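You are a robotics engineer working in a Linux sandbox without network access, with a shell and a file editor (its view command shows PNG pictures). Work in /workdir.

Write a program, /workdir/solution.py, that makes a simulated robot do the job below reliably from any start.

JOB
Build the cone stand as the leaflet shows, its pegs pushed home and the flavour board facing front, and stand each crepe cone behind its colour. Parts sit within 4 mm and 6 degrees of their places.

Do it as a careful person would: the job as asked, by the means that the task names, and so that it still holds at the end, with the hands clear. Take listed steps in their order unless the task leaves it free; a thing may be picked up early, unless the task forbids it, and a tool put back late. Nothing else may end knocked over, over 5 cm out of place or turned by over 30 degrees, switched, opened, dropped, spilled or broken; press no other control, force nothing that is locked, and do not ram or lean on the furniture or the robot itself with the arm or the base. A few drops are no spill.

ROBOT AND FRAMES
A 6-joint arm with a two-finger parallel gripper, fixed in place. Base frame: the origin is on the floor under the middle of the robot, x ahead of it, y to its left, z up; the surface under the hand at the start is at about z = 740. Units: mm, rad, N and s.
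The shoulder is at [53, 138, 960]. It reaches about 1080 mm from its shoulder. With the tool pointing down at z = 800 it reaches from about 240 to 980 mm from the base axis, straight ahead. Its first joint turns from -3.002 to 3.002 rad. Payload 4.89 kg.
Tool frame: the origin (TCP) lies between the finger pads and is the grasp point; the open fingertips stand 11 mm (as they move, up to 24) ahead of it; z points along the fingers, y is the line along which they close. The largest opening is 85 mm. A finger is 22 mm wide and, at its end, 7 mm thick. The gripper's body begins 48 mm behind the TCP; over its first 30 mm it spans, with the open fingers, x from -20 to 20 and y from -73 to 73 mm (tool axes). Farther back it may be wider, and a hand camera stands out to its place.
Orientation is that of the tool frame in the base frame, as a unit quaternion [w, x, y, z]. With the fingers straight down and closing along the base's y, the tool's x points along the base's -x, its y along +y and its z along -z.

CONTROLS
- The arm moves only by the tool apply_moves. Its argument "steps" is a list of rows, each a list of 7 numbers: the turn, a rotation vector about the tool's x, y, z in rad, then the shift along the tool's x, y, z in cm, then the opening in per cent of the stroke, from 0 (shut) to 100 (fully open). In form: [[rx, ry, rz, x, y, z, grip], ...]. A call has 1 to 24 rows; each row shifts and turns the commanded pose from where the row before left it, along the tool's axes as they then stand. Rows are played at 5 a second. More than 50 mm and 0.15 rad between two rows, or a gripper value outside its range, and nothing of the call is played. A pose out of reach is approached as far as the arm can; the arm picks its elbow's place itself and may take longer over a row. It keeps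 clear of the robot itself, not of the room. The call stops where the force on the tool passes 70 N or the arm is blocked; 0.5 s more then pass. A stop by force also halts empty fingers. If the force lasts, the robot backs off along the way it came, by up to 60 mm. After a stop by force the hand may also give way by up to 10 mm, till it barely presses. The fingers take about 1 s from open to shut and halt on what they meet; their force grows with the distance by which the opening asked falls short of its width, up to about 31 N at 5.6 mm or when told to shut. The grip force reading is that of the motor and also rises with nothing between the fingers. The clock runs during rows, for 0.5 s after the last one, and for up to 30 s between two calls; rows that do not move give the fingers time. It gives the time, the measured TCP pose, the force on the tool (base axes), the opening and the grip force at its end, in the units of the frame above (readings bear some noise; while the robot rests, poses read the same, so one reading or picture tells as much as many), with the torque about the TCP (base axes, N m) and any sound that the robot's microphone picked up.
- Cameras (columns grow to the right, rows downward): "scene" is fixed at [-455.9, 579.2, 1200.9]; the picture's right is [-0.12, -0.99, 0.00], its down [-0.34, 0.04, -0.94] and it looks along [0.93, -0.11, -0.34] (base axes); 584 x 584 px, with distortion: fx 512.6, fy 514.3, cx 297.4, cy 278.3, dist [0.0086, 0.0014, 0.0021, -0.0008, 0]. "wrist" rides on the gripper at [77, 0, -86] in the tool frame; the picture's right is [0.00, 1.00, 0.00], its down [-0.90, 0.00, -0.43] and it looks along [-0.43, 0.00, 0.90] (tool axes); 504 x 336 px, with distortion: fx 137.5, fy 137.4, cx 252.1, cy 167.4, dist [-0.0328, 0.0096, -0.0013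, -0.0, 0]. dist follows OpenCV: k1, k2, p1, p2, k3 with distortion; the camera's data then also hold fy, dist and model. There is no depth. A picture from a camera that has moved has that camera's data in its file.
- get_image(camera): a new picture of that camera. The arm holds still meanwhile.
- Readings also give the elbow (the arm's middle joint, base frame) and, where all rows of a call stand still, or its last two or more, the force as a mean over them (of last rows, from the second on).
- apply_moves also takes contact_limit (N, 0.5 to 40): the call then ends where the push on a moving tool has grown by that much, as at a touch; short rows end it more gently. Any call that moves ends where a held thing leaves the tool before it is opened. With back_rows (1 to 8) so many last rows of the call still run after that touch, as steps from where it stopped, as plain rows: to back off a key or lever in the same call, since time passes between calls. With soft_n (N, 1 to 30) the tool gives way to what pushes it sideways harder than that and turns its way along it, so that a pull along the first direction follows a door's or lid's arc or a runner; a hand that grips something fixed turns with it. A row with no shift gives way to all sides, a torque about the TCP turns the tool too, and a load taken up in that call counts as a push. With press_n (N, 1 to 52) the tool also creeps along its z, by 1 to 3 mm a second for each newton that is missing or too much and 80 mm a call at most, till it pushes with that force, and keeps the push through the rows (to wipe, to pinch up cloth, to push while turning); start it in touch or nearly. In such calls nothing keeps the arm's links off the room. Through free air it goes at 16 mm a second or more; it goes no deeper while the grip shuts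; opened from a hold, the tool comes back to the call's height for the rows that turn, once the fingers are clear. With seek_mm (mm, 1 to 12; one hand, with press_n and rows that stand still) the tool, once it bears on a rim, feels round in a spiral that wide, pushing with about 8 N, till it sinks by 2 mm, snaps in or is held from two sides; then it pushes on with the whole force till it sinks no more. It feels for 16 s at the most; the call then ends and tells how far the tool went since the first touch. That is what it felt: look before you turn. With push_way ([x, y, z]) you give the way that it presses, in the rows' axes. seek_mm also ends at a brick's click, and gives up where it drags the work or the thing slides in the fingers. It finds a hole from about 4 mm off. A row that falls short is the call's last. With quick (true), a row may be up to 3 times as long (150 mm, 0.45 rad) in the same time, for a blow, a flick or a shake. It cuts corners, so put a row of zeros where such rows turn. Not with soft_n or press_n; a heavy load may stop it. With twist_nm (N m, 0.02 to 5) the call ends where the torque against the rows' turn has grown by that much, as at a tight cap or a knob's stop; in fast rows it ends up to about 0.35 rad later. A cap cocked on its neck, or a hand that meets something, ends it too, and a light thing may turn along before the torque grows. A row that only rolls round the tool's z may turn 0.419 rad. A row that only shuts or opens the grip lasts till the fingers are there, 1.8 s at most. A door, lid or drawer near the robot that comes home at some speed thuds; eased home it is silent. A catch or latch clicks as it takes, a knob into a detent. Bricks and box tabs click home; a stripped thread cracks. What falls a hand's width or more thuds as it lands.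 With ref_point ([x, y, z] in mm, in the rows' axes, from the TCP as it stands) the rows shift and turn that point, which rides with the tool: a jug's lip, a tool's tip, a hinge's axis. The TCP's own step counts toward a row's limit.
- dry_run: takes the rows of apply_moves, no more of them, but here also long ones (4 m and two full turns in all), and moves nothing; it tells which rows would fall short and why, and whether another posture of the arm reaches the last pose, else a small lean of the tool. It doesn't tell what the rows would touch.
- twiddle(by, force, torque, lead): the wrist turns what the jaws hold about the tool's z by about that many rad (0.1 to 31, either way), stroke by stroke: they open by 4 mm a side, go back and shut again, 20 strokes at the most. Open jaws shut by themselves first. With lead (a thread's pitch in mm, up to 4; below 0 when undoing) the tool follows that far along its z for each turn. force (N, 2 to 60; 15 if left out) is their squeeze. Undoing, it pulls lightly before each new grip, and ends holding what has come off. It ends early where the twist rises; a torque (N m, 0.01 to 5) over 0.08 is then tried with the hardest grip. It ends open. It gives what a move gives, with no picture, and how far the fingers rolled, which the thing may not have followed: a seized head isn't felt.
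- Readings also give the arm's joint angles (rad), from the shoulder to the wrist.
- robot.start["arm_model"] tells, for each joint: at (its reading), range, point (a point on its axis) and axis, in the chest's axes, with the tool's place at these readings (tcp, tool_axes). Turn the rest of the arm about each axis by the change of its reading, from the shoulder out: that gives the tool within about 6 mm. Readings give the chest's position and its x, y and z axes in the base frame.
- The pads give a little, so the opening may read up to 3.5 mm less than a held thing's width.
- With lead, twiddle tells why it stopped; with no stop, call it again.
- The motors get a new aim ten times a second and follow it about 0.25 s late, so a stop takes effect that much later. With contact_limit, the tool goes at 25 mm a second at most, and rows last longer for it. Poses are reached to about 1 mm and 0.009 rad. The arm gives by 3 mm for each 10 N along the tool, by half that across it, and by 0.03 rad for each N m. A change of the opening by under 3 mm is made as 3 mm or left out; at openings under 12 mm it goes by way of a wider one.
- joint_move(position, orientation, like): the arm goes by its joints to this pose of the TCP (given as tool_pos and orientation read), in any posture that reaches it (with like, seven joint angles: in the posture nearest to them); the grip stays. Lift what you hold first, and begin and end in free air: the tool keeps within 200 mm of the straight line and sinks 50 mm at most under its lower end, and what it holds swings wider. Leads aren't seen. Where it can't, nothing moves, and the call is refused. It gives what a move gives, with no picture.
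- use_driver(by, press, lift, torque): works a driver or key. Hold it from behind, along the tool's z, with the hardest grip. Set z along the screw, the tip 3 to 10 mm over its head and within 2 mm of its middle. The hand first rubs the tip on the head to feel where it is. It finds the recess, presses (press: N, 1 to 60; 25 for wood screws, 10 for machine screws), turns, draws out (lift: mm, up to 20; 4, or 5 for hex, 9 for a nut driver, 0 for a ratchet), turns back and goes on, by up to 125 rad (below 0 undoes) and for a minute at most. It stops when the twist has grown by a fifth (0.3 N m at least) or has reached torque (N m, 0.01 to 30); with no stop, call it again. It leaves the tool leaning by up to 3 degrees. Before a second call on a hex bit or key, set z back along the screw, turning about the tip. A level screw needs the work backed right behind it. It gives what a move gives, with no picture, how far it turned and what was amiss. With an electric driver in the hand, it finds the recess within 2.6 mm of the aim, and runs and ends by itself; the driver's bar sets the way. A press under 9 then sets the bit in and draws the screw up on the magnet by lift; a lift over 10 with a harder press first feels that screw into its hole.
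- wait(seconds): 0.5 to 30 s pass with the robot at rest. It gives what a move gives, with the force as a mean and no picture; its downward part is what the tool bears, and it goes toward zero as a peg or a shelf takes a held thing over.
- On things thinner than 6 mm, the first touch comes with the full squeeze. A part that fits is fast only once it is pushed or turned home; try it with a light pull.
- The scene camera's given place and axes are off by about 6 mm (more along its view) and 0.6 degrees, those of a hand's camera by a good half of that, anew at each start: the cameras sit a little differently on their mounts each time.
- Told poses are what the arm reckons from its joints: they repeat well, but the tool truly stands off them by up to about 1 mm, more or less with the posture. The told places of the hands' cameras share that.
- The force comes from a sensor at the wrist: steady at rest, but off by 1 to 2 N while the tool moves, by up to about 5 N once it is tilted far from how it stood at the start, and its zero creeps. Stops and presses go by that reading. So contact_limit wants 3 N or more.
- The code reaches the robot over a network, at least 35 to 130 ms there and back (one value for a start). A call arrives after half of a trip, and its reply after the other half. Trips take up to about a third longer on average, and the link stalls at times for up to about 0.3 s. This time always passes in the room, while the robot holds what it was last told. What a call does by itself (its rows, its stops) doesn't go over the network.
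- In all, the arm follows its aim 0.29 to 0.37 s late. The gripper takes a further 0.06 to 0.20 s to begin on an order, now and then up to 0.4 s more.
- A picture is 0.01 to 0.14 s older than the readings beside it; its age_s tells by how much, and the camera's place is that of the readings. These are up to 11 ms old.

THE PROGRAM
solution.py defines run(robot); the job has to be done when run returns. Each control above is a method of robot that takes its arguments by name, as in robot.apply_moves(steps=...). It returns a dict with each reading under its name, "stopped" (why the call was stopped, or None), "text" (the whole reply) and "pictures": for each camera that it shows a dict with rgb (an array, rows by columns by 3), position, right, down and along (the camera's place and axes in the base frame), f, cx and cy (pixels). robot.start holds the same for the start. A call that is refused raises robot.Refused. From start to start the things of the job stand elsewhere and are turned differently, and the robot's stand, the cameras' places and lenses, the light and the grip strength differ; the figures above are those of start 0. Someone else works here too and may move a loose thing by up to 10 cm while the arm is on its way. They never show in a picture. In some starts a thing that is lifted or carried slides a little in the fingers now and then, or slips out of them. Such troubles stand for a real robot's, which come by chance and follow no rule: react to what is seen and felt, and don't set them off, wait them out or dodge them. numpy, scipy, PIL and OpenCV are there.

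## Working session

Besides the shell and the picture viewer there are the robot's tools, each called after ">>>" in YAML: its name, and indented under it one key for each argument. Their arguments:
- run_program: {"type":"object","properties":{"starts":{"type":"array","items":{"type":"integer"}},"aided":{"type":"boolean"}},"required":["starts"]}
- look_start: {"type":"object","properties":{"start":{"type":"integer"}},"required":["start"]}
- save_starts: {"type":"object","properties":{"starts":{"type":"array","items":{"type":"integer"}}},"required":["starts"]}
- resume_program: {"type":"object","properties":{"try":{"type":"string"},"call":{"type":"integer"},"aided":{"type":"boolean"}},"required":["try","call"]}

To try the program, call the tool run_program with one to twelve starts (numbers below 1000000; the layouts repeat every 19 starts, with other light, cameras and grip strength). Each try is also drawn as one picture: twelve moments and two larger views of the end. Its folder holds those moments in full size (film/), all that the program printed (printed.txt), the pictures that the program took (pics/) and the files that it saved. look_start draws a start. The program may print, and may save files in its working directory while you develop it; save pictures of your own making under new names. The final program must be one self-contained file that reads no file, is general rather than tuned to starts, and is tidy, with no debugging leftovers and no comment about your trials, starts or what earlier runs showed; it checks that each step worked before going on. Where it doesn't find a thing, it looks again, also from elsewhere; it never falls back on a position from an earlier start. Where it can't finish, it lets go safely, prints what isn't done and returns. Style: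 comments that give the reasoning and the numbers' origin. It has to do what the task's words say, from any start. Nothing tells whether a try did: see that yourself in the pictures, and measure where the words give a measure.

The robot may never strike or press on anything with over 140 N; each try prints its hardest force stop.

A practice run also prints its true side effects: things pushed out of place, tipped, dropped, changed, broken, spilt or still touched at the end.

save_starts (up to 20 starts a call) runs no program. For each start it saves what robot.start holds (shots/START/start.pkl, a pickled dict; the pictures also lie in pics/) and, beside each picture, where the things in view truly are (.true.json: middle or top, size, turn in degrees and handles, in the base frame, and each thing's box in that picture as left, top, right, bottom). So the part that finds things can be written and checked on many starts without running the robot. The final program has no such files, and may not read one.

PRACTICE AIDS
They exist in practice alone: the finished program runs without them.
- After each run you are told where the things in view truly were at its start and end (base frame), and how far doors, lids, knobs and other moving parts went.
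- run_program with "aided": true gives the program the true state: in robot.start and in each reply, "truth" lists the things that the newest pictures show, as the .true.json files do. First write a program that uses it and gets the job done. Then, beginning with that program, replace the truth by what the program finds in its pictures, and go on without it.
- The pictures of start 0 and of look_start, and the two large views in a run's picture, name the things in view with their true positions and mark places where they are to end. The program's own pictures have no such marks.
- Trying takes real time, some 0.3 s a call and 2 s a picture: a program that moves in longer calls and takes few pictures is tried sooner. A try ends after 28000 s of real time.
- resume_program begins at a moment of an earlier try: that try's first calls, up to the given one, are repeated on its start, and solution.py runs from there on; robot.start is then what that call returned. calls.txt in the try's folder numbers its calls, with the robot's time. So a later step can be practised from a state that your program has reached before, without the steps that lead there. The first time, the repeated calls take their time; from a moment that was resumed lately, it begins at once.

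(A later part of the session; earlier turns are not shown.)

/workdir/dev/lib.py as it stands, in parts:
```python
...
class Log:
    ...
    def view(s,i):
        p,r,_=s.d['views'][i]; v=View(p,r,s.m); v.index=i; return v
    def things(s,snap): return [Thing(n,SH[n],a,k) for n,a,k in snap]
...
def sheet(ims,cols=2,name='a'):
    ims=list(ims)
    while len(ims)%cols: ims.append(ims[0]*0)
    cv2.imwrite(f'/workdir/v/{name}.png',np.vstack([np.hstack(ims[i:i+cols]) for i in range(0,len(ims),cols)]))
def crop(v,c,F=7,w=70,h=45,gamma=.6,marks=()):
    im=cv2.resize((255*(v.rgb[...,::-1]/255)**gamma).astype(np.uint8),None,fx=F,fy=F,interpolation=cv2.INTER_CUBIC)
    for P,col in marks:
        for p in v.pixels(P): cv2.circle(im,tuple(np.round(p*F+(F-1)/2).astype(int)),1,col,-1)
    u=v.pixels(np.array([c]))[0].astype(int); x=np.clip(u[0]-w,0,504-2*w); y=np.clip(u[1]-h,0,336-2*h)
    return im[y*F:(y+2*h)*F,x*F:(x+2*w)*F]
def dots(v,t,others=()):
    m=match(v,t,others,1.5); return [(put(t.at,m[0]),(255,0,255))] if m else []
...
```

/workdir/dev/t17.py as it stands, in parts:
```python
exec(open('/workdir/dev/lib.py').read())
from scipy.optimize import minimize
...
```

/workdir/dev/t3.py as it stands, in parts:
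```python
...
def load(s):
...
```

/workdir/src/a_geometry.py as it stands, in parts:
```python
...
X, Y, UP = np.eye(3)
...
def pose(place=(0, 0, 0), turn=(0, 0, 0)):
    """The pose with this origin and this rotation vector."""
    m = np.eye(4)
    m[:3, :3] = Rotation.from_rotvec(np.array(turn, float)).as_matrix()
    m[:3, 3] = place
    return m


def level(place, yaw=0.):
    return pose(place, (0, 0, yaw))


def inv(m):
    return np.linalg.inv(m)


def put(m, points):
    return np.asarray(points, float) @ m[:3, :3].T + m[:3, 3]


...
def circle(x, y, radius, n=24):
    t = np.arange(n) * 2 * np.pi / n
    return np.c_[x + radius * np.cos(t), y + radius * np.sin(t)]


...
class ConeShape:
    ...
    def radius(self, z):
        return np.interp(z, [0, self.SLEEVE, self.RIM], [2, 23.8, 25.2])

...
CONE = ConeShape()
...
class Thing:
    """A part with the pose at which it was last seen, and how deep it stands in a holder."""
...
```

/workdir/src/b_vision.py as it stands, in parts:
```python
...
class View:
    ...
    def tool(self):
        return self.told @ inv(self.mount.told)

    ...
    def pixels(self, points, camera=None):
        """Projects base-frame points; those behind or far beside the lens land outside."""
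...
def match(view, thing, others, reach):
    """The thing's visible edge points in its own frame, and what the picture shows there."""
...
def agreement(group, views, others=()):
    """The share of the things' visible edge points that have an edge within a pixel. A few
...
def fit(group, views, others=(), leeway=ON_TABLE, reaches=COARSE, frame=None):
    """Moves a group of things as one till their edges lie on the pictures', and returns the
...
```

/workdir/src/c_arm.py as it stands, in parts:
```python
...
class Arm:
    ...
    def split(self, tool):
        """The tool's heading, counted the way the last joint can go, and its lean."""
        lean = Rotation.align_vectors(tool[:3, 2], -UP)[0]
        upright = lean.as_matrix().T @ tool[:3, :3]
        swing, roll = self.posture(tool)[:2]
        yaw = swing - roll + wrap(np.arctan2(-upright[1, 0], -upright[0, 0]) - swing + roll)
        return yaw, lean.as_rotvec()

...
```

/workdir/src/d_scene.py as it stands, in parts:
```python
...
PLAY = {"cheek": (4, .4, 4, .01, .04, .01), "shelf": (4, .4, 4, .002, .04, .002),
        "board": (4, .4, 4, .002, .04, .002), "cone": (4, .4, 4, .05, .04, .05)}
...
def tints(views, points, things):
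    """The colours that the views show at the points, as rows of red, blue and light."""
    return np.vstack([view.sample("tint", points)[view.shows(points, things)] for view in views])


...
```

```bash
cd /workdir && cat dev/hook.py dev/lib.py dev/p.sh dev/sub.py dev/ex10.py dev/res.py; ls runs | tail -30
```

```text
# ---- development hooks (not part of the final program)
import pickle, time, traceback, base64
np.set_printoptions(suppress=True, precision=2, linewidth=200)
LOG = {'views': [], 'fits': [], 'points': [], 'text': []}
STATE = None; CALLS = [0]; JOB = []; EVENTS = []
def _f(x):
    if isinstance(x, (float, np.floating)): return '%.2f' % x if abs(x) > .1 else '%.3f' % x
    if isinstance(x, np.ndarray): return '[' + ' '.join(('%.1f' if abs(x).max() > .5 else '%.3f') % v for v in x.ravel()) + ']'
    if isinstance(x, list): return '(' + ' '.join(map(_f, x)) + ')'
    return str(x)
def trace(*a):
    line = ' '.join(map(_f, a)); LOG['text'].append(line)
    if a[0].isupper(): EVENTS.append(line[:90])
class Proxy:
    def __init__(s, r): s.r = r; s.Refused = r.Refused; s.start = STATE['start'] if STATE else r.start
    def __getattr__(s, n):
        def f(**k):
            CALLS[0] += 1; r = getattr(s.r, n)(**k)
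            for l in r['text'].split('\n'):
                if any(w in l for w in ('sound', 'click', 'thud')): trace('heard', l[:100])
            if r.get('stopped') and 'contact_limit' not in k: trace('stopped', r['stopped'][:100])
            return r
        return f
_look, _fit, _run = Arm.look, fit, run
_SH = {'plinth': PLINTH, 'cheek': CHEEK, 'shelf': SHELF, 'peg': PEG, 'board': BOARD, 'cone': CONE, 'rack': RACK, 'holder': HOLDER, 'tray': TRAY, 'leaflet': LEAFLET}
def _snap(ts): return [(t.name, t.at.copy(), t.sunk) for t in ts if t is not None]
def _plain(r): return {k: x for k, x in r.items() if k not in ('truth', 'pictures')}
def _enc(x):
    if isinstance(x, Thing): return ('T', {k: v for k, v in x.__dict__.items() if k != 'shape'}, [k for k, v in _SH.items() if v is x.shape][0])
    if isinstance(x, list): return [_enc(y) for y in x]
    return None if isinstance(x, Grip) else x
def _dec(x):
    if isinstance(x, tuple) and x and isinstance(x[0], str) and x[0] == 'T':
        t = Thing(x[1]['name'], _SH[x[2] if len(x) > 2 else x[1]['name']], None); t.__dict__.update(x[1]); return t
    if isinstance(x, list): return [_dec(y) for y in x]
    return x
def ground_of(p):
    g = Ground.__new__(Ground); g.height = p['bare'][0]; g.bare = np.unpackbits(p['bare'][1]).reshape(600, 600); axis = (np.arange(600) - 299.5) * 5
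    g.grid = np.stack(np.meshgrid(axis, axis, [g.height], indexing='ij'), -1)[:, :, 0]; return g
def checkpoint(job, tag):
    a = job.arm
    LOG['points'].append(dict(tag=tag, call=CALLS[0], view=len(LOG['views']), start=_plain(a.robot.start), mount=dict(a.mount.__dict__), aim=a.aim, opening=a.opening, reading=_plain(a.reading),
                              job={k: _enc(v) for k, v in job.__dict__.items() if k not in ('arm', '_again', 'ground', 'layovers')}, bare=job.ground and (job.ground.height, np.packbits(job.ground.bare))))
    trace('== point', len(LOG['points']) - 1, tag, 'call', CALLS[0], 't', a.reading['time_s'])
_survey, _do, _init, _search = Job.survey, Job.attempt, Job.__init__, Job.search
def __init__(self, robot):
    _init(self, robot); JOB.append(self)
    if STATE:
        a = self.arm; a.mount.__dict__.update(STATE['mount']); a.aim, a.opening, a.reading = STATE['aim'], STATE['opening'], STATE['reading']
        self.__dict__.update({k: _dec(v) for k, v in STATE['job'].items()}); CALLS[0] = STATE['call']; self.ground = ground_of(STATE)
def survey(self, *a):
    if not STATE or hasattr(self, '_again'): _survey(self, *a)
    self._again = 1
def do(self, step):
    checkpoint(self, STEPS[step][0]); return _do(self, step)
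def search(self, thing):
    trace('searching', thing.name, thing.middle); _search(self, thing)
    T = [t for t in LOG['views'][-1][2] or [] if thing.name in t['name'] and (thing.name != 'cone' or 'crepe' in t['name'])]
    if T: t = min(T, key=lambda t: norm(thing.middle - t['centre'])); trace('found', thing.middle, thing.at[2, :3], 'truth', t['centre'], t['tilt'])
Job.__init__, Job.survey, Job.attempt, Job.search = __init__, survey, do, search
def look(self):
    r = self.robot.get_image(camera='wrist')
    v = View(r['pictures']['wrist'], self.reading, self.mount); v.index = len(LOG['views'])
    LOG['views'].append((r['pictures']['wrist'], _plain(self.reading), r.get('truth')))
    LOG['mount'] = self.mount
    trace('#%d' % v.index)
    return v
Arm.look = look
def fit(group, views, others=(), leeway=ON_TABLE, reaches=COARSE, frame=None):
    a = _snap(group); q = _fit(group, views, others, leeway, reaches, frame)
    LOG['fits'].append(dict(views=[v.index for v in views], start=a, end=_snap(group), others=_snap(others), leeway=leeway, reaches=reaches, frame=frame, q=q))
    return q
def run(robot):
    t0 = time.process_time()
    try: _run(Proxy(robot))
    except Exception: trace('crash', traceback.format_exc()); print(traceback.format_exc()[-300:])
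    finally:
        if JOB and JOB[0].plinth: checkpoint(JOB[0], 'end')
        if 'mount' in LOG: LOG['mount'] = dict(LOG['mount'].__dict__)
        pickle.dump(LOG, open('log.pkl', 'wb'))
        open('trace.txt', 'w').write(''.join(l + (' ' if l[0] == '#' else '\n') for l in LOG['text']))
        print('built', len(JOB[0].built), 'cpu %.0f' % (time.process_time() - t0), '|'.join(EVENTS)[:500])
import pickle, time, glob, sys
def trace(*a): print(*a)
for f in sorted(glob.glob('/workdir/src/*.py')): exec(compile(open(f).read(),f,'exec'))
np.set_printoptions(suppress=True,precision=2,linewidth=200)
def truth_of(L):
    tr={}
    for l in L:
        for t in l[2]['truth']: tr[t['name'],tuple(t['centre'])]=t
    return list(tr.values())
def draw(view,things,f=3,others=None,gamma=1):
    im=cv2.resize((255*(view.rgb[...,::-1]/255)**gamma).astype(np.uint8),None,fx=f,fy=f,interpolation=cv2.INTER_CUBIC)
    for t in things:
        m=match(view,t,others or things,1.5)
        if m:
            for p in view.pixels(put(t.at,m[0])): cv2.circle(im,tuple(np.round((p*f+(f-1)/2)*8).astype(int)),7,(255,0,255),-1,8,3)
    return im
SH={'plinth':PLINTH,'cheek':CHEEK,'shelf':SHELF,'peg':PEG,'board':BOARD,'cone':CONE,'rack':RACK,'holder':HOLDER,'tray':TRAY,'leaflet':LEAFLET}
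class Log:
    def __init__(s,run):
        s.d=pickle.load(open(glob.glob(f'/workdir/runs/{run}*/log.pkl')[0],'rb')); s.m=Mount(); s.m.__dict__.update(s.d['mount']); s.fits=s.d['fits']
    def view(s,i):
        p,r,_=s.d['views'][i]; v=View(p,r,s.m); v.index=i; return v
    def things(s,snap): return [Thing(n,SH[n],a,k) for n,a,k in snap]
    def of(s,i): return [f for f in s.fits if f['views']==[i]]
    def show(s,i,f=2,gamma=.7,last=2):
        v=s.view(i); fs=s.of(i)
        if not fs: return draw(v,[],f,gamma=gamma)
        th=[]
        if any(x['frame'] is not None for x in fs) or fs[0]['end'][0][0]=='plinth':
            for x in fs: th+=s.things(x['end'])
        else: th=s.things(max(fs,key=lambda x:x['q'])['end'])
        im=draw(v,th,f,th+s.things(fs[-1]['others']),gamma); cv2.putText(im,str(i),(5,25),0,1,(0,255,255),2); return im
def sheet(ims,cols=2,name='a'):
    ims=list(ims)
    while len(ims)%cols: ims.append(ims[0]*0)
    cv2.imwrite(f'/workdir/v/{name}.png',np.vstack([np.hstack(ims[i:i+cols]) for i in range(0,len(ims),cols)]))
def crop(v,c,F=7,w=70,h=45,gamma=.6,marks=()):
    im=cv2.resize((255*(v.rgb[...,::-1]/255)**gamma).astype(np.uint8),None,fx=F,fy=F,interpolation=cv2.INTER_CUBIC)
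    for P,col in marks:
        for p in v.pixels(P): cv2.circle(im,tuple(np.round(p*F+(F-1)/2).astype(int)),1,col,-1)
    u=v.pixels(np.array([c]))[0].astype(int); x=np.clip(u[0]-w,0,504-2*w); y=np.clip(u[1]-h,0,336-2*h)
    return im[y*F:(y+2*h)*F,x*F:(x+2*w)*F]
def dots(v,t,others=()):
    m=match(v,t,others,1.5); return [(put(t.at,m[0]),(255,0,255))] if m else []
class Fake:
    Refused=KeyError
    def __init__(s,start): s.start=start
def replay(run,start=None):
    """A Job whose survey has been run on a log's first pictures."""
    L=Log(run); n=run.split('start')[1]
    job=Job(Fake(pickle.load(open(f'/workdir/shots/{int(n)%19}/start.pkl','rb'))))
    it=iter(range(999))
    def look_from(goal):
        p,r,_=L.d['views'][next(it)]; job.arm.reading=r; job.arm.aim=job.arm.at; return View(p,r,job.arm.mount)
    job.look_from=look_from
    job.survey(); return job,L
#!/bin/sh
# p.sh RUN [from-point [to-point]]
f=$(ls -d /workdir/runs/$1*/ | head -1)trace.txt
awk -v a="${2:--1}" -v b="${3:-999}" 'BEGIN{p=-1} /== point/{match($0,/point [0-9]+/); p=substr($0,RSTART+6,RLENGTH-6)+0} p>=a&&p<=b' $f | cut -c1-200
def sub(f,a,b):
    f='/workdir/src/'+[x for x in __import__('os').listdir('/workdir/src') if x[0]==f][0]
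    s=open(f).read(); assert s.count(a)==1,(f,a,s.count(a)); open(f,'w').write(s.replace(a,b))

def build(self):
    self.survey(); arm = self.arm; R = arm.robot
    def raw(o):
        r = arm.reading = R.apply_moves(steps=[[0, 0, 0, 0, 0, 0, o / .85]]); arm.opening = o
        return '%.1f/%.1f%s' % (r['width'], r['gripper_force'], '!' * bool(r['stopped']))
    cones = sorted([t for t in self.loose if t.name == 'cone'], key=lambda t: norm(t.place[:2]))
    for k, thing in enumerate(cones):
        grip, back = self.approach(thing, STEPS[9][1]); at = thing.at
        t0 = np.round((grip.tool[:3, 2] @ X) / .124) * .125
        if k < 2: P = [(at @ level(0, np.radians(a)) @ cone_grip(42, t0).tool) for a in range(-24, 25, 3)]
        elif k < 3: P = [at @ cone_grip(d, t0).tool for d in range(26, 49, 2)]
        elif k < 4: P = [at @ cone_grip(42, t0).tool @ pose(y * Y) for y in (3, -3, 3, -3, 2, -2, 0, 0)] + [at @ cone_grip(42, t0).tool @ pose(y * X) for y in (3, -3, 6, -6, 9, -9)]
        else: P = [at @ level(0, np.radians(a)) @ cone_grip(42, t0 + (t0 == 0) * .125).tool for a in range(-12, 13, 3)]
        arm.opening = 59; arm.move(P[0] @ back, step=10); out = []
        for tool in P:
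            arm.go(tool, step=10, rest=1); out.append(raw(49.1)); raw(59)
        trace('exp cone', k, t0, *out)
        arm.aim = arm.at; arm.move(arm.aim @ pose(-70 * UP), step=15)
Job.build = build
import pickle,glob,sys,base64
f=glob.glob(f'/workdir/runs/{sys.argv[1]}*/log.pkl')[0]
p=pickle.load(open(f,'rb'))['points'][int(sys.argv[2])]
open('/workdir/dev/state.py','w').write('\nSTATE = pickle.loads(base64.b64decode(%r))\n'%base64.b64encode(pickle.dumps(p)))
print(f.split('/')[-2],'call',p['call'],p['tag'])
021_start8
022_start0
022_start6
023_start0
023_start6
024_start0
024_start19
024_start6
025_start0
026_start0
027_start0
028_start8
029_start0
029_start6
031_start0
031_start10
031_start11
031_start2
031_start7
031_start9
032_start11
032_start12
032_start13
032_start14
032_start15
032_start16
032_start2
032_start9
033_start11
033_start16
```

```bash
cd /workdir && grep -n "== point" runs/032_start13/trace.txt | cut -c1-120 | head -40; dev/p.sh 032_start13 7 11
```

```text
20:== point 0 cheek call 22 t 35.90
39:== point 1 cheek call 50 t 112.50
58:== point 2 shelf call 79 t 157.80
77:== point 3 shelf call 107 t 206.80
96:== point 4 peg call 136 t 259.20
102:== point 5 peg call 147 t 306.10
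113:== point 6 peg call 179 t 399.60
124:== point 7 peg call 212 t 495.10
135:== point 8 peg call 244 t 590.70
149:== point 9 peg call 286 t 706.10
163:== point 10 peg call 327 t 825.80
174:== point 11 peg call 358 t 924.40
185:== point 12 peg call 389 t 1019.20
199:== point 13 peg call 430 t 1136.20
210:== point 14 peg call 460 t 1235.00
222:== point 15 peg call 491 t 1333.80
234:== point 16 end call 523 t 1432.00
== point 7 peg call 212 t 495.10
searching peg [728.9 -9.6 748.0]
#57 #58 #59 #60 locate peg [95.7 79.5 726.2 2.1 748.9 0.2 0.0 1.0] [86.0 81.7 733.7 -4.2 758.1 -1.0 0.0 0.0] [86.2 79.9 733.8 -4.2 758.1 -1.0 0.0 0.0]
#61 #62 #63 #64 stand 0.91 [-0.077 0.319 -0.323] -0.001
locate peg [101.5 76.5 726.3 1.8 748.0 0.0 0.0 1.0] [96.4 76.5 726.3 1.7 748.0 0.0 0.0 1.0] [95.2 76.2 726.4 2.0 748.1 0.1 -0.2 1.0]
found [726.3 1.8 748.0] [0.0 0.0 1.0] truth (727.00 2.00 748.00) 0
plan peg 94.38 12.00 [-0.3 0.0 -0.9] 80
#65 spot peg 0.98 [0.141 -0.097 0.000]
#66 spot peg 0.94 [0.1 -0.6 0.0]
gripped 16.70 33.30 [0.7 -3.0 12.2]
TROUBLE peg the fingers missed the peg [723.6 -7.3 772.0]
== point 8 peg call 244 t 590.70
searching peg [726.6 1.1 748.0]
#67 #68 #69 #70 locate peg [87.9 82.6 727.6 1.3 758.1 -1.0 0.0 0.0] [86.1 82.5 727.8 1.7 758.1 -1.0 0.0 0.0] [83.9 82.5 727.9 1.6 759.4 -1.0 0.0 -0.1]
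#71 #72 #73 #74 stand 0.90 [0.352 -0.250 0.276] 0.001
locate peg [100.0 76.0 720.7 6.9 748.0 0.0 0.0 1.0] [100.0 75.6 720.7 6.9 748.0 0.0 0.0 1.0] [96.6 76.0 720.7 6.8 748.2 0.0 -0.0 1.0]
found [720.7 6.9 748.0] [0.0 0.0 1.0] truth (721.00 6.00 748.00) 0
plan peg 94.38 12.00 [-0.3 0.0 -0.9] 80
#75 spot peg 0.96 [0.036 -0.253 0.000]
#76 spot peg 0.92 [0.1 -0.6 0.0]
stopped stopped in row 1: the held thing left the tool; the commanded pose is now the measured one
DROPPED peg the part slipped out of the fingers [717.2 -2.0 771.1]
#77 #78 #79 #80 stand 0.91 [-0.0 1.6 -0.5] -0.001
sits 0.94 0.93 [-0.152 -0.318 -0.167] 0.003
sits 0.89 0.90 [0.198 0.276 -0.034] 0.009
== point 9 peg call 286 t 706.10
searching peg [720.9 6.0 748.0]
#81 #82 #83 #84 locate peg [97.4 79.5 712.8 12.5 748.9 0.1 -0.0 1.0] [88.1 83.7 720.8 7.1 758.1 -1.0 0.0 0.0] [87.2 82.5 721.1 7.2 758.1 -1.0 0.0 0.0]
#85 #86 #87 #88 stand 0.93 [0.1 -1.5 0.3] 0.001
locate peg [100.7 79.6 713.0 12.7 748.0 0.0 0.0 1.0] [100.8 78.7 713.0 12.7 748.0 0.0 0.0 1.0] [100.8 76.7 713.0 12.7 748.0 0.0 0.0 1.0]
found [713.0 12.7 748.0] [0.0 0.0 1.0] truth (713.00 12.00 748.00) 0
plan peg 94.38 12.00 [-0.3 0.0 -0.9] 80
#89 spot peg 0.99 [0.227 -0.343 0.000]
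#90 spot peg 0.93 [-0.026 -0.396 0.000]
stopped stopped in row 1: the held thing left the tool; the commanded pose is now the measured one
DROPPED peg the part slipped out of the fingers [711.0 3.1 771.7]
#91 #92 #93 #94 stand 0.92 [-0.0 1.6 -0.4] -0.000
sits 0.94 0.93 [-0.241 -0.379 -0.012] 0.006
sits 0.91 0.93 [0.303 0.370 -0.218] 0.008
== point 10 peg call 327 t 825.80
searching peg [713.2 11.9 748.0]
#95 #96 #97 #98 locate peg [94.8 80.4 706.2 17.5 749.4 0.2 -0.1 1.0] [95.5 79.0 706.4 17.7 748.9 0.2 -0.1 1.0] [87.3 84.6 714.2 12.0 758.1 -1.0 0.0 0.0]
#99 #100 #101 #102 stand 0.92 [-0.8 -1.7 0.4] 0.001
locate peg [96.8 79.7 706.7 17.2 748.0 0.0 0.0 1.0] [96.8 79.5 706.7 17.2 748.0 0.0 0.0 1.0] [93.1 79.7 706.5 17.1 748.6 0.0 -0.0 1.0]
found [706.7 17.2 748.0] [0.0 0.0 1.0] truth (707.00 17.00 748.00) 0
plan peg 94.38 12.00 [-0.3 0.0 -0.9] 80
#103 spot peg 0.98 [0.101 -0.173 0.000]
#104 spot peg 0.94 [0.051 -0.310 0.000]
gripped 17.30 32.90 [1.1 -2.2 10.2]
TROUBLE peg the fingers missed the peg [704.1 7.8 771.8]
== point 11 peg call 358 t 924.40
searching peg [706.8 16.7 748.0]
#105 #106 #107 #108 locate peg [100.4 80.0 698.8 21.7 748.0 0.0 0.0 1.0] [93.9 80.0 699.0 21.4 750.3 0.1 -0.1 1.0] [85.2 82.2 707.3 17.1 758.1 -1.0 0.0 0.0]
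#109 #110 #111 #112 stand 0.92 [0.438 0.269 -0.028] -0.001
locate peg [96.2 80.2 699.4 21.3 748.0 0.0 0.0 1.0] [96.2 78.9 699.4 21.3 748.0 0.0 0.0 1.0] [90.8 80.2 699.4 21.3 748.3 0.0 0.0 1.0]
found [699.4 21.3 748.0] [0.0 0.0 1.0] truth (699.00 21.00 748.00) 0
plan peg 94.38 12.00 [-0.3 0.0 -0.9] 80
#113 spot peg 0.99 [-0.236 -0.363 0.000]
#114 spot peg 0.95 [0.192 -0.156 0.000]
gripped 17.30 32.60 [-0.4 -2.0 11.3]
TROUBLE peg the fingers missed the peg [697.3 11.9 771.6]
```

```bash
cd /workdir && grep -n "== point" runs/032_start9/trace.txt | cut -c1-60 | tr '\n' ';'; echo; awk '/== point .* board/{p=1} p' runs/032_start9/trace.txt | head -50 | cut -c1-220
```

```text
20:== point 0 cheek call 22 t 37.90;39:== point 1 cheek call 49 t 114.10;58:== point 2 shelf call 78 t 159.60;77:== point 3 shelf call 109 t 214.50;116:== point 4 peg call 177 t 324.70;122:== point 5 peg call 188 t 372.10;134:== point 6 peg call 221 t 468.80;146:== point 7 peg call 254 t 567.40;158:== point 8 peg call 287 t 667.70;170:== point 9 peg call 320 t 767.80;183:== point 10 peg call 367 t 886.80;203:== point 11 peg call 418 t 997.60;217:== point 12 peg call 455 t 1060.80;231:== point 13 peg call 490 t 1122.60;245:== point 14 board call 525 t 1186.70;253:== point 15 board call 535 t 1205.20;270:== point 16 board call 580 t 1367.20;282:== point 17 board call 613 t 1453.40;296:== point 18 board call 653 t 1598.10;308:== point 19 board call 687 t 1749.30;324:== point 20 board call 729 t 1878.50;333:== point 21 board call 754 t 1996.40;346:== point 22 board call 789 t 2116.30;359:== point 23 board call 822 t 2207.90;374:== point 24 board call 863 t 2358.60;386:== point 25 board call 901 t 2511.10;400:== point 26 end call 946 t 2666.30;
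== point 14 board call 525 t 1186.70
#127 #128 #129 #130 spot board 0.98 [0.3 1.0 0.0]
patches [0.409 0.399 0.354] [-0.036 -0.101 0.022]
patches [0.326 0.332 0.307] [-0.005 0.003 0.030]
patches [0.317 0.384 0.356] [0.005 -0.022 -0.010]
patches [0.322 0.410 0.341] [0.017 -0.103 -0.046]
colours None
TROUBLE board the colours of the board could not be read [257.8 804.7 953.4]
== point 15 board call 535 t 1205.20
searching board [213.9 776.7 773.0]
#131 #132 #133 #134 locate board [58.6 61.6 381.0 586.6 859.9 -0.8 -0.2 0.5]
#135 #136 #137 #138 stand 0.90 [0.8 0.5 -0.6] -0.002
locate board
#139 #140 #141 #142 #143 #144 #145 stand 0.81 [-0.6 -0.3 -0.6] -0.000
locate board
locate board
locate board
locate board
locate board [75.1 66.0 573.9 585.6 804.4 -0.7 0.7 -0.1] [71.6 67.9 601.9 523.1 830.6 0.7 0.4 0.6] [67.0 64.8 598.8 535.3 842.2 -0.2 -0.7 0.7]
#146 #147 #148 #149 stand 0.86 [0.7 -0.6 0.7] 0.001
locate board [74.5 75.8 532.5 538.7 756.0 0.0 -0.8 -0.5]
patches [0.6 0.5 0.5] [-0.102 -0.003 0.005]
found [532.5 538.7 756.0] [0.0 -0.8 -0.5] truth (214.00 778.00 773.00) 0
plan board inf None None 96
TROUBLE board no grip on the board is within reach [609.8 572.7 938.3]
== point 16 board call 580 t 1367.20
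searching board [532.5 538.7 756.0]
#150 #151 #152 #153 stand 0.87 [-0.098 0.242 0.036] 0.001
locate board
#154 #155 #156 #157 #158 #159 #160 stand 0.81 [-0.454 0.227 -0.435] -0.002
locate board
locate board [59.8 66.3 609.6 548.1 830.3 -0.6 -0.8 -0.0]
#161 #162 #163 #164 stand 0.89 [0.3 -0.5 0.4] 0.001
locate board [100.0 70.9 551.3 524.7 753.5 0.0 -1.0 -0.2] [95.4 68.9 550.8 525.1 753.7 -0.0 1.0 -0.3]
found [551.3 524.7 753.5] [0.0 -1.0 -0.2] truth (214.00 778.00 773.00) 0
plan board inf None None 96
TROUBLE board no grip on the board is within reach [647.1 539.6 964.4]
== point 17 board call 613 t 1453.40
searching board [551.3 524.7 753.5]
#165 #166 #167 #168 stand 0.89 [0.030 0.285 0.016] 0.001
locate board
#169 #170 #171 #172 #173 #174 #175 stand 0.81 [-0.5 0.4 -0.5] -0.002
locate board [58.8 66.1 520.0 433.9 878.5 -0.7 0.5 0.6]
#176 #177 #178 #179 stand 0.90 [0.155 -0.216 0.140] 0.002
locate board
locate board [71.3 68.3 600.8 522.9 831.8 0.7 0.4 0.6] [60.5 67.4 624.0 527.7 833.1 0.7 0.6 0.5]
#180 #181 #182 #183 stand 0.87 [0.300 -0.287 0.305] -0.000
locate board [99.5 72.4 558.5 519.6 751.9 -0.0 -1.0 -0.3]
found [558.5 519.6 751.9] [-0.0 -1.0 -0.3] truth (214.00 778.00 773.00) 0
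plan board inf None None 96
```

```bash
cd /workdir && awk '/== point .* board/{p=1} /== point .* cone/{p=0} p' runs/032_start16/trace.txt | head -90 | cut -c1-200
```

```text
== point 10 board call 358 t 689.20
#83 #84 #85 #86 spot board 0.98 [-0.6 0.2 0.0]
patches [0.8 0.5 0.4] [-0.1 -1.1 -0.2]
patches [0.315 0.332 0.300] [0.033 0.024 0.042]
patches [0.301 0.384 0.333] [0.037 -0.019 0.035]
patches [0.312 0.444 0.461] [-0.051 -0.286 -0.046]
colours (red yellow brown)
plan board 8.10 0.000 [-0.0 0.0 -1.0] 0
#87 spot board 0.95 [-0.1 -1.1 0.0]
#88 spot board 0.92 [0.9 1.0 0.0]
gripped 8.10 29.90 [0.7 0.5 -0.3]
lifted 8.10 [1.2 -0.2 -1.5]
#89 held 0.94 [-2.6 -0.0 8.5] [-0.001 0.020 -0.001] [-2.2 -0.0 8.3]
#90 held 0.99 [0.9 -0.1 -0.4] [0.000 -0.012 0.000] [-1.4 -0.1 7.9]
stand 0.93 [0.305 -0.150 0.083] 0.002
#91 held 1.00 [-1.1 0.4 5.5] [-0.000 0.013 -0.001] [-2.4 0.3 13.4]
stand 0.89 [0.029 -0.124 0.194] -0.003
#92 held 0.99 [0.7 -0.3 -3.7] [0.000 -0.010 0.001] [-1.8 -0.0 9.6]
stand 0.88 [0.112 -0.131 -0.250] 0.000
#93 held 0.99 [0.3 0.2 2.5] [-0.000 -0.010 -0.000] [-1.6 0.2 12.1]
stand 0.86 [-0.062 -0.045 0.157] -0.001
#94 held 0.99 [0.1 -0.2 -3.1] [0.000 0.003 0.000] [-1.5 -0.1 9.0]
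stand 0.90 [-0.059 -0.040 -0.200] -0.000
TROUBLE board the board could not be lined up [552.5 455.7 858.2]
== point 11 board call 389 t 735.50
#95 held 0.99 [0.1 -0.0 -1.1] [-0.000 -0.001 0.000] [-1.4 -0.1 7.9]
stand 0.92 [0.003 0.071 0.130] 0.003
#96 held 1.00 [-1.0 0.4 5.3] [-0.000 0.019 -0.001] [-2.3 0.3 13.2]
stand 0.88 [-0.012 -0.058 0.157] -0.002
#97 held 0.99 [0.8 -0.3 -3.9] [0.000 -0.011 0.000] [-1.6 -0.0 9.3]
stand 0.89 [0.058 0.060 0.041] 0.000
#98 held 1.00 [-1.0 0.4 4.9] [-0.000 0.013 -0.000] [-2.5 0.4 14.2]
stand 0.89 [-0.197 0.143 -0.113] 0.000
#99 held 1.00 [0.8 -0.4 -4.4] [0.000 -0.013 0.000] [-1.8 0.0 9.9]
stand 0.89 [-0.013 -0.077 0.018] 0.000
TROUBLE board the board could not be lined up [551.7 456.2 860.7]
== point 12 board call 399 t 745.50
#100 held 1.00 [-0.5 0.2 2.1] [-0.000 0.012 -0.000] [-2.2 0.2 12.0]
stand 0.93 [0.067 0.252 -0.097] 0.001
#101 held 1.00 [-0.5 0.1 1.1] [-0.000 0.009 -0.000] [-2.6 0.3 13.2]
stand 0.89 [-0.070 -0.252 -0.039] -0.003
poke False -23.50 [1.2 0.0 -0.1] [0.110 0.000 -0.010]
felt -11.51
centred [-0.1 -0.3 -0.5] [0.001 0.000 0.005]
poke True -8.00 [1.8 0.5 0.5] [0.070 0.050 -0.020]
wall [0.7 -0.7 20.3] [3.9 -2.1 1.5] [0.010 0.000 -0.060]
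poke True -3.00 [4.3 -2.0 2.7] [-0.210 -0.120 0.100]
in [0.4 0.4 15.1] [4.3 -2.0 2.7] [-0.200 -0.120 0.040]
#102 stand 0.97 [-0.212 0.099 -0.230] 0.003
board top 0.15 0.35
```

```bash
cd /workdir && cat > dev/q1.py <<'E'
exec(open('/workdir/dev/lib.py').read())
L=Log('032_start9')
f=[x for x in L.fits if x['views']==[127,128,129,130]][0]
b=L.things(f['end'])[0]
ims=[]
for i in range(127,131):
    v=L.view(i); print(v.eye, put(inv(b.at),v.eye))
    ims.append(crop(v,b.middle,F=3,w=80,h=60,gamma=.8))
sheet(ims,2)
E
python3 dev/q1.py
```

```text
[ 132.2   874.1  1039.73] [-12.06 126.53 295.72]
[ 112.25  697.37 1039.62] [-128.73   -7.71  295.62]
[ 288.25  670.28 1039.52] [   0.87 -129.84  295.51]
[ 321.67  844.98 1039.42] [127.47  -4.91 295.42]
```

View /workdir/v/a.png

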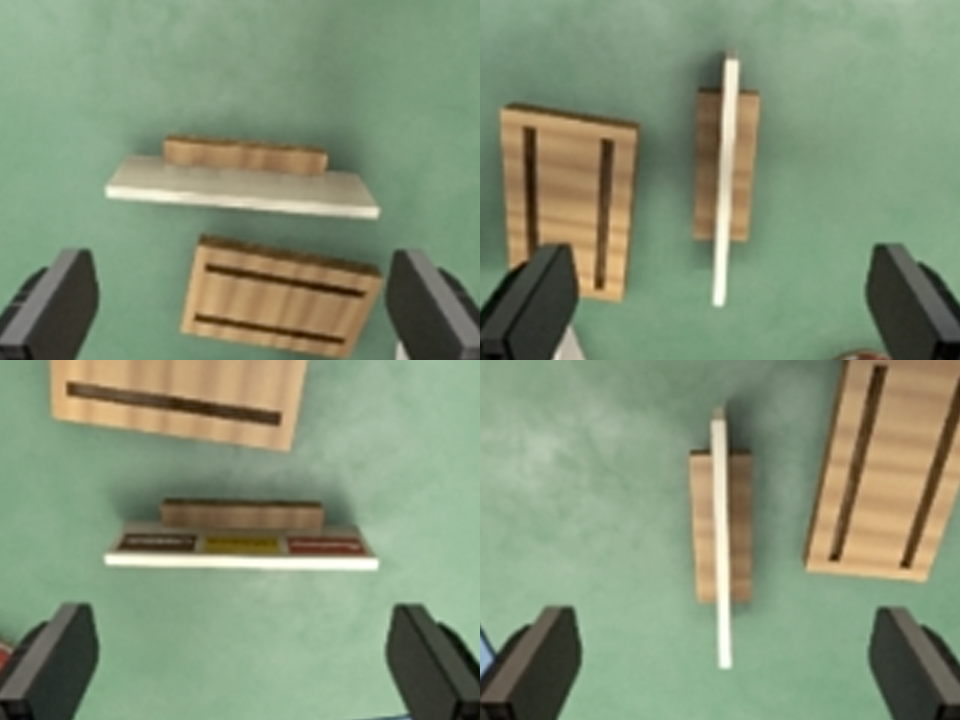

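```bash
cd /workdir && cp -r src old/032 && cat > dev/q2.py <<'E'
exec(open('/workdir/dev/lib.py').read())
from multiprocessing import Pool
TOL=[(.7,1.3),(1.,1.8),(1.2,2.2),(1.5,2.5)]
def agr(t,views,others):
    H=[[] for _ in TOL]
    for view in views:
        found=match(view,t,[t,*others],1.5)
        if found:
            points,uv,normal,trust=found
            miss=((view.pixels(put(t.at,points))-uv)*normal).sum(1)
            for h,tol in zip(H,TOL): h.extend(np.interp(abs(miss),tol,(1,0))*(trust>.15))
    return [sum(h)/max(len(h),30+15*(len(views)+1)) for h in H]
def one(run):
    L=Log(run); R={'sits':[],'empty':[],'held':[],'gone':[]}
    sits=[f for f in L.fits if f['end'][0][0]=='cone' and tuple(f['leeway'])==(3,3,3,.03,.03,.03)]
    seats=[f['start'][0] for f in sits if len(f['views'])==1]
    k=0
    for f in sits:
        V=[L.view(i) for i in f['views']]; o=L.things(f['others']); t=L.things(f['end'])[0]
        R['sits'].append(agr(t,V,o))
        if len(V)==1:
            k+=1
            for s in seats[k:k+2]:
                t2=L.things([s])[0]; fit([t2],V,o+[t],(3,3,3,.03,.03,.03),frame=level(t2.middle)); R['empty'].append(agr(t2,V,o+[t]))
    held={}
    for f in L.fits:
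        if f['end'][0][0]=='cone' and tuple(f['leeway'])==PLAY['cone']:
            if f['views'][0] not in held or f['q']>held[f['views'][0]]['q']: held[f['views'][0]]=f
    for i,f in held.items():
        v=L.view(i); t=L.things(f['end'])[0]; o=L.things(f['others']); R['held'].append(agr(t,[v],o))
        last=(v,t,f)
    if held:
      v0,t0,f0=last; hold=inv(v0.tool)@t0.at; fr=inv(v0.tool)@f0['frame']
      for i in [f['views'][0] for f in sits if len(f['views'])==1][:3]+[min(held)-2,min(held)-3]:
        v=L.view(i); best=[]
        for sl in (0,8,16,24):
            t=Thing('cone',CONE,v.tool@fr@pose(sl*UP)@inv(fr)@hold); fit([t],[v],[],PLAY['cone'],(3,2,1.5,1.5),v.tool@fr); best.append(agr(t,[v],[]))
        R['gone'].append(np.max(best,0))
    return run,R
runs='031_start0 031_start7 031_start10 032_start2 032_start12 032_start15 032_start11 032_start14 032_start16'.split()
with Pool(4) as P:
    for run,R in P.map(one,runs):
        print(run,*['%s %s'%(k,(np.min(v,0) if k in('sits','held') else np.max(v,0))) for k,v in R.items() if v])
E
nproc; time python3 dev/q2.py
```

```text
2
031_start0 sits [0.69 0.83 0.9  0.92] empty [0.54 0.64 0.72 0.81] held [0.76 0.84 0.89 0.94] gone [0.61 0.77 0.84 0.89]
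031_start7 sits [0.68 0.81 0.86 0.9 ] empty [0.56 0.71 0.79 0.85] held [0.73 0.81 0.85 0.88] gone [0.59 0.7  0.77 0.82]
031_start10 sits [0.75 0.82 0.86 0.89] empty [0.54 0.68 0.74 0.8 ] held [0.65 0.76 0.79 0.81] gone [0.61 0.73 0.79 0.85]
032_start2 sits [0.81 0.89 0.92 0.94] empty [0.52 0.64 0.71 0.78] held [0.66 0.76 0.8  0.84] gone [0.6  0.7  0.79 0.86]
032_start12 sits [0.78 0.89 0.92 0.94] empty [0.58 0.7  0.78 0.86] held [0.75 0.83 0.86 0.88] gone [0.61 0.72 0.77 0.81]
032_start15 sits [0.67 0.8  0.86 0.91] empty [0.55 0.66 0.76 0.84] held [0.66 0.73 0.78 0.82] gone [0.6  0.72 0.79 0.85]
032_start11 sits [0.53 0.64 0.71 0.78] empty [0.16 0.21 0.25 0.29] held [0.73 0.8  0.85 0.89] gone [0.51 0.65 0.73 0.79]
032_start14 sits [0.6  0.77 0.81 0.84] empty [0.46 0.51 0.56 0.6 ] held [0.56 0.65 0.7  0.75] gone [0.48 0.56 0.63 0.69]
032_start16 sits [0.81 0.9  0.93 0.95] empty [0.61 0.72 0.76 0.79] held [0.37 0.42 0.45 0.48] gone [0.59 0.69 0.75 0.81]
real	0m11.427s
user	0m16.582s
sys	0m2.014s
```

```bash
cd /workdir && grep -h -E "MOVED|STAND" runs/*/trace.txt | sed 's/^[#0-9 ]*//' | cut -c1-80 | wc -l; grep -E "MOVED|STAND" runs/*/trace.txt | sed 's/trace.txt:[#0-9 ]*/ /' | cut -c6-100 | head -40
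```

```text
0
```

```bash
cd /workdir && grep -n -B6 -A8 "no longer where" runs/032_start11/trace.txt runs/032_start12/trace.txt | cut -d: -f2- | sed 's/^runs[^ ]*trace.txt-//' | cut -c1-180; ls runs/032_start11; cat runs/032_start11/printed.txt | tail -5
```

```text
127-#46 stand 0.78 [-1.3 -0.4 -0.5] -0.004
128-pinched 0 26.00 23.00 [1.0 -0.8 0.7]
129-== point 5 peg call 213 t 381.80
130-plan peg 8.69 0 [-0.0 0.0 -1.0] 0
131-#47 spot peg 0.91 [-1.1 3.0 0.0]
132-#48 spot peg 0.34 [21.6 46.8 0.0]
133:TROUBLE peg the peg is no longer where it was [149.9 678.6 788.5]
134-== point 6 peg call 221 t 393.90
135-searching peg [163.6 671.6 748.3]
136-#49 #50 #51 #52 locate peg [78.5 82.9 192.0 715.8 758.4 -1.0 0.0 0.0] [76.2 84.4 192.3 715.6 758.4 -1.0 0.0 0.0] [74.5 82.9 191.0 715.3 759.0 -1.0 -0.1 -0.1]
137-#53 #54 #55 #56 stand 0.16 [0.5 2.8 0.1] -0.003
138-locate peg [87.8 85.9 199.4 707.1 748.3 0.0 0.0 1.0] [87.6 85.5 199.4 707.1 748.3 0.0 0.0 1.0] [87.6 84.8 199.4 707.1 748.3 0.0 0.0 1.0]
139-found [199.4 707.1 748.3] [0.0 0.0 1.0] truth (199.00 707.00 748.00) 0
140-plan peg 8.69 0 [-0.0 0.0 -1.0] 0
141-#57 spot peg 0.94 [-0.3 0.7 0.0]
--
64-#24 stand 0.95 [-0.1 -0.5 -0.6] 0.000
65-sits 0.87 0.91 [0.8 0.1 -0.6] 0.005
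66-== point 2 shelf call 92 t 167.50
67-plan shelf 1.56 0.000 [-0.0 0.0 -1.0] 0
68-#25 spot shelf 0.92 [0.1 -0.7 0.0]
69-#26 spot shelf 0.067 [1.6 -1.2 0.0]
70:TROUBLE shelf the shelf is no longer where it was [361.0 523.7 776.8]
71-== point 3 shelf call 101 t 182.50
72-searching shelf [361.1 523.6 746.3]
73-#27 #28 #29 #30 stand 0.95 [1.1 0.4 0.3] -0.004
74-locate shelf [102.2 91.8 311.8 534.6 746.3 0.0 0.0 1.0] [98.3 91.8 311.9 534.7 746.2 -0.0 0.1 1.0] [65.6 75.5 306.3 564.0 769.4 -0.0 1.0 0.2]
75-#31 #32 #33 #34 stand 0.97 [0.151 -0.425 0.308] 0.001
76-locate shelf [100.8 92.6 311.5 534.0 746.3 0.0 0.0 1.0] [97.2 92.6 311.5 534.0 745.9 -0.0 0.0 1.0] [75.4 72.6 289.0 556.2 746.3 0.0 0.0 1.0]
77-found [311.5 534.0 746.3] [0.0 0.0 1.0] truth (312.00 533.00 746.00) 0
78-plan shelf 1.56 0.000 [-0.0 0.0 -1.0] 0
calls.txt
film
film.png
log.pkl
pics
printed.txt
solution.py
trace.txt
Stopped, as the cone could not be put in its place.
Not in place: cone, cone, cone, cone, cone.
built 10 cpu 1001 TROUBLE peg the peg is no longer where it was [149.9 678.6 788.5]|UNBUILD cone|TROUBLE cone the cone was not found [783.0 299.9 926.8]|TROUBLE cone the cone was not found [587.2 692.6 988.5]|TROUBLE cone the cone was not found [579.8 700.2 983.8]|TROUBLE cone the cone was not found [774.0 287.4 924.7]|TROUBLE cone the cone was not found [581.7 697.1 987.7]|TROUBLE cone the cone was not found [782.8 299.0 926.0]|TROUBLE cone the cone was not found [580.4 699.7 980.1]|TROUBLE cone the cone was not
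```

```bash
cd /workdir && cat > dev/q3.py <<'E'
exec(open('/workdir/dev/lib.py').read())
ims=[]
for run in ('032_start14','032_start11','032_start15'):
    L=Log(run); held={}
    for f in L.fits:
        if f['end'][0][0]=='cone' and tuple(f['leeway'])==PLAY['cone']:
            if f['views'][0] not in held or f['q']>held[f['views'][0]]['q']: held[f['views'][0]]=f
    i=min(held,key=lambda i:held[i]['q']); f=held[i]; v=L.view(i); t=L.things(f['end'])[0]
    ims.append(crop(v,put(t.at,100*UP),F=2,w=100,h=90,gamma=.8,marks=dots(v,t,L.things(f['others']))))
    sits=[f for f in L.fits if f['end'][0][0]=='cone' and tuple(f['leeway'])==(3,3,3,.03,.03,.03) and len(f['views'])==1]
    f=min(sits,key=lambda f:f['q']); v=L.view(f['views'][0]); t=L.things(f['end'])[0]
    ims.append(crop(v,put(t.at,100*UP),F=2,w=100,h=90,gamma=.8,marks=dots(v,t,L.things(f['others']))))
sheet(ims[0::2]+ims[1::2],3)
E
python3 dev/q3.py
```

```text
(no output)
```

View /workdir/v/a.png

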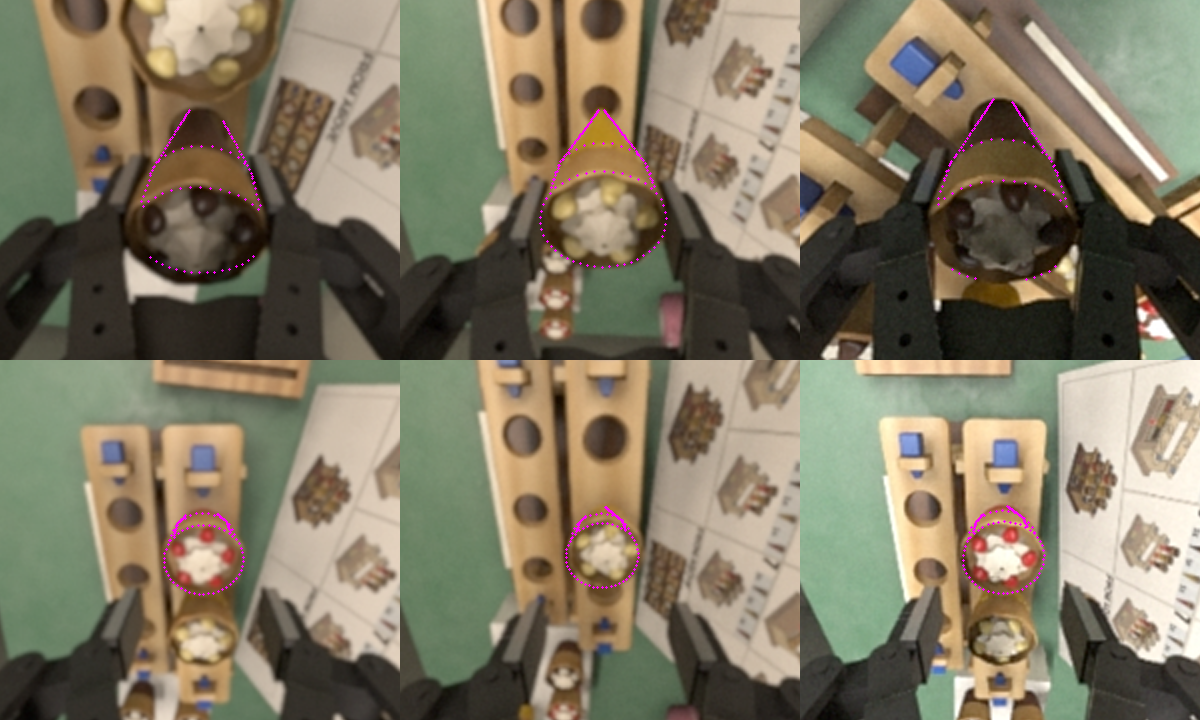

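```bash
cd /workdir && cat > dev/q2.py <<'E'
exec(open('/workdir/dev/lib.py').read())
from multiprocessing import Pool
def over(v,a,b): return np.clip((v-a)/(b-a),0,1)
CREAM=np.vstack([np.c_[circle(0,0,r,12),np.full(12,CONE.TOP-.6*r)] for r in (3,6,9)])
CREPE=np.vstack([np.c_[circle(0,0,CONE.radius(z)+.5),np.full(24,z)] for z in (109,116,123)]+[np.c_[circle(0,0,23),np.full(24,CONE.RIM)]])
def agr(t,views,others):
    a=tints(views,put(t.at,CREAM),[t,*others]); b=tints(views,put(t.at,CREPE),[t,*others])
    if not len(a) or not len(b): return [0]*9
    red,blue,light=a.T; n=(over(red,.08,.16)*over(red,.5,.4)*over(blue,-.06,.04)*over(blue,.4,.3)).mean()
    red,blue,light=b.T; w=(over(red,.22,.34)*over(blue,.03,-.05)).mean()
    return [agreement([t],views,others),n,w,*np.median(a,0),*np.median(b,0)]
def one(run):
    L=Log(run); R={'sits':[],'empty':[],'held':[],'gone':[]}
    sits=[f for f in L.fits if f['end'][0][0]=='cone' and tuple(f['leeway'])==(3,3,3,.03,.03,.03)]
    seats=[f['start'][0] for f in sits if len(f['views'])==1]
    k=0
    for f in sits:
        V=[L.view(i) for i in f['views']]; o=L.things(f['others']); t=L.things(f['end'])[0]
        R['sits'].append(agr(t,V,o))
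        if len(V)==1:
            k+=1
            for s in seats[k:k+2]:
                t2=L.things([s])[0]; fit([t2],V,o+[t],(3,3,3,.03,.03,.03),frame=level(t2.middle)); R['empty'].append(agr(t2,V,o+[t]))
    held={}
    for f in L.fits:
        if f['end'][0][0]=='cone' and tuple(f['leeway'])==PLAY['cone']:
            if f['views'][0] not in held or f['q']>held[f['views'][0]]['q']: held[f['views'][0]]=f
    for i,f in held.items():
        v=L.view(i); t=L.things(f['end'])[0]; o=L.things(f['others']); R['held'].append(agr(t,[v],o))
        last=(v,t,f)
    if held:
      v0,t0,f0=last; hold=inv(v0.tool)@t0.at; fr=inv(v0.tool)@f0['frame']
      for i in [f['views'][0] for f in sits if len(f['views'])==1][:3]+[min(held)-2,min(held)-3]:
        v=L.view(i); best=[]
        for sl in (0,8,16,24):
            t=Thing('cone',CONE,v.tool@fr@pose(sl*UP)@inv(fr)@hold); fit([t],[v],[],PLAY['cone'],(3,2,1.5,1.5),v.tool@fr); best.append(agr(t,[v],[]))
        R['gone']+=best
    return run,R
runs='031_start0 031_start7 031_start10 032_start2 032_start12 032_start15 032_start11 032_start14 032_start16'.split()
with Pool(2) as P: res=P.map(one,runs)
pickle.dump(res,open('/workdir/v/q2.pkl','wb'))
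for k in ('sits','empty','held','gone'):
    A=np.array([a for r,R in res for a in R[k]]); print(k,len(A))
    for q in (0,5,50,95,100): print('  ',np.percentile(A,q,0), '%.2f %.2f'%(np.percentile(np.minimum(A[:,1],A[:,2]),q),np.percentile(A[:,0]*np.minimum(A[:,1],A[:,2]),q)))
E
time python3 dev/q2.py
```

```text
sits 126
   [ 0.53  0.79  0.94  0.17  0.03 -0.3   0.5  -0.53 -0.91] 0.79 0.49
   [ 0.7   0.94  0.96  0.24  0.08  0.11  0.51 -0.4  -0.69] 0.94 0.68
   [ 0.86  1.    0.99  0.31  0.11  0.43  0.55 -0.31 -0.56] 0.99 0.84
   [ 0.92  1.    1.    0.33  0.14  0.5   0.61 -0.24 -0.4 ] 1.00 0.91
   [ 0.95  1.    1.    0.35  0.19  0.56  0.61 -0.2  -0.3 ] 1.00 0.95
empty 61
   [ 0.    0.    0.    0.   -0.38 -1.27  0.   -0.2  -0.76] 0.00 0.00
   [ 0.    0.    0.    0.   -0.28 -0.96  0.   -0.19 -0.66] 0.00 0.00
   [ 0.38  0.11  0.76  0.42 -0.07 -0.    0.43 -0.11  0.  ] 0.11 0.03
   [0.56 0.4  0.89 0.53 0.15 0.3  0.51 0.01 0.13] 0.40 0.19
   [0.61 0.82 0.97 0.59 0.5  0.37 0.53 0.03 0.39] 0.65 0.26
held 214
   [ 0.37  0.    0.   -0.01 -0.12 -1.15  0.16 -0.51 -1.36] 0.00 0.00
   [ 0.58  0.19  0.13  0.3  -0.01 -1.05  0.3  -0.44 -1.14] 0.12 0.07
   [ 0.85  0.88  0.96  0.34  0.07 -0.45  0.54 -0.35 -0.66] 0.87 0.73
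   [0.92 1.   1.   0.69 0.31 0.08 0.59 0.02 0.12] 0.98 0.85
   [0.95 1.   1.   0.75 0.36 0.25 0.68 0.09 0.17] 1.00 0.90
gone 172
   [ 0.26  0.    0.1  -0.08 -0.46 -1.16  0.04 -0.18 -0.6 ] 0.00 0.00
   [ 0.34  0.03  0.2  -0.05 -0.26 -0.56  0.25 -0.12 -0.51] 0.03 0.01
   [ 0.48  0.34  0.43  0.32 -0.02 -0.1   0.35 -0.02 -0.24] 0.25 0.12
   [0.59 0.94 0.64 0.52 0.19 0.67 0.49 0.07 0.24] 0.57 0.28
   [0.61 0.97 0.71 0.64 0.21 0.8  0.52 0.12 0.47] 0.68 0.38
real	0m24.718s
user	0m36.897s
sys	0m1.230s
```

```bash
cd /workdir && python3 - <<'E'
import pickle,numpy as np
np.set_printoptions(suppress=True,precision=2,linewidth=200)
res=pickle.load(open('v/q2.pkl','rb'))
for r,R in res:
    A=np.array(R['held']); s=A[:,0]*np.minimum(A[:,1],A[:,2])
    print(r,len(A),np.sort(s)[:8], A[np.argsort(s)[0]], 'crepe blue max',A[s>.3,7].max() if (s>.3).any() else 0)
E
```

```text
031_start0 26 [0.23 0.25 0.33 0.37 0.38 0.4  0.42 0.42] [ 0.92  0.25  0.9   0.37 -0.12 -0.61  0.58 -0.42 -0.51] crepe blue max -0.3050987124443054
031_start7 24 [0.32 0.35 0.42 0.44 0.44 0.51 0.54 0.73] [ 0.73  0.44  1.    0.33 -0.03 -1.15  0.53 -0.44 -1.28] crepe blue max -0.3053624629974365
031_start10 24 [0.36 0.38 0.42 0.47 0.5  0.51 0.52 0.58] [ 0.65  0.56  0.99  0.35  0.   -1.05  0.52 -0.44 -1.09] crepe blue max -0.25241976976394653
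032_start2 24 [0.46 0.5  0.5  0.54 0.54 0.55 0.57 0.61] [ 0.85  0.54  1.    0.37 -0.   -1.06  0.55 -0.44 -0.98] crepe blue max -0.303577184677124
032_start12 27 [0.36 0.36 0.38 0.41 0.44 0.44 0.46 0.47] [ 0.75  0.47  0.93  0.34 -0.02 -1.14  0.49 -0.47 -1.31] crepe blue max -0.2873080372810364
032_start15 24 [0.41 0.41 0.46 0.46 0.49 0.59 0.59 0.76] [ 0.66  0.62  1.    0.31  0.01 -0.96  0.51 -0.44 -1.14] crepe blue max -0.3047019839286804
032_start11 10 [0.73 0.73 0.74 0.76 0.77 0.77 0.78 0.79] [ 0.73  1.    1.    0.32  0.08  0.12  0.53 -0.34 -0.35] crepe blue max -0.31593626737594604
032_start14 15 [0.48 0.49 0.54 0.58 0.58 0.58 0.59 0.64] [ 0.56  0.93  0.87  0.35  0.07 -0.39  0.59 -0.35 -0.67] crepe blue max -0.2958966791629791
032_start16 40 [0.   0.   0.   0.01 0.01 0.06 0.07 0.07] [0.57 0.   0.3  0.04 0.03 0.17 0.17 0.02 0.09] crepe blue max -0.3089255690574646
```

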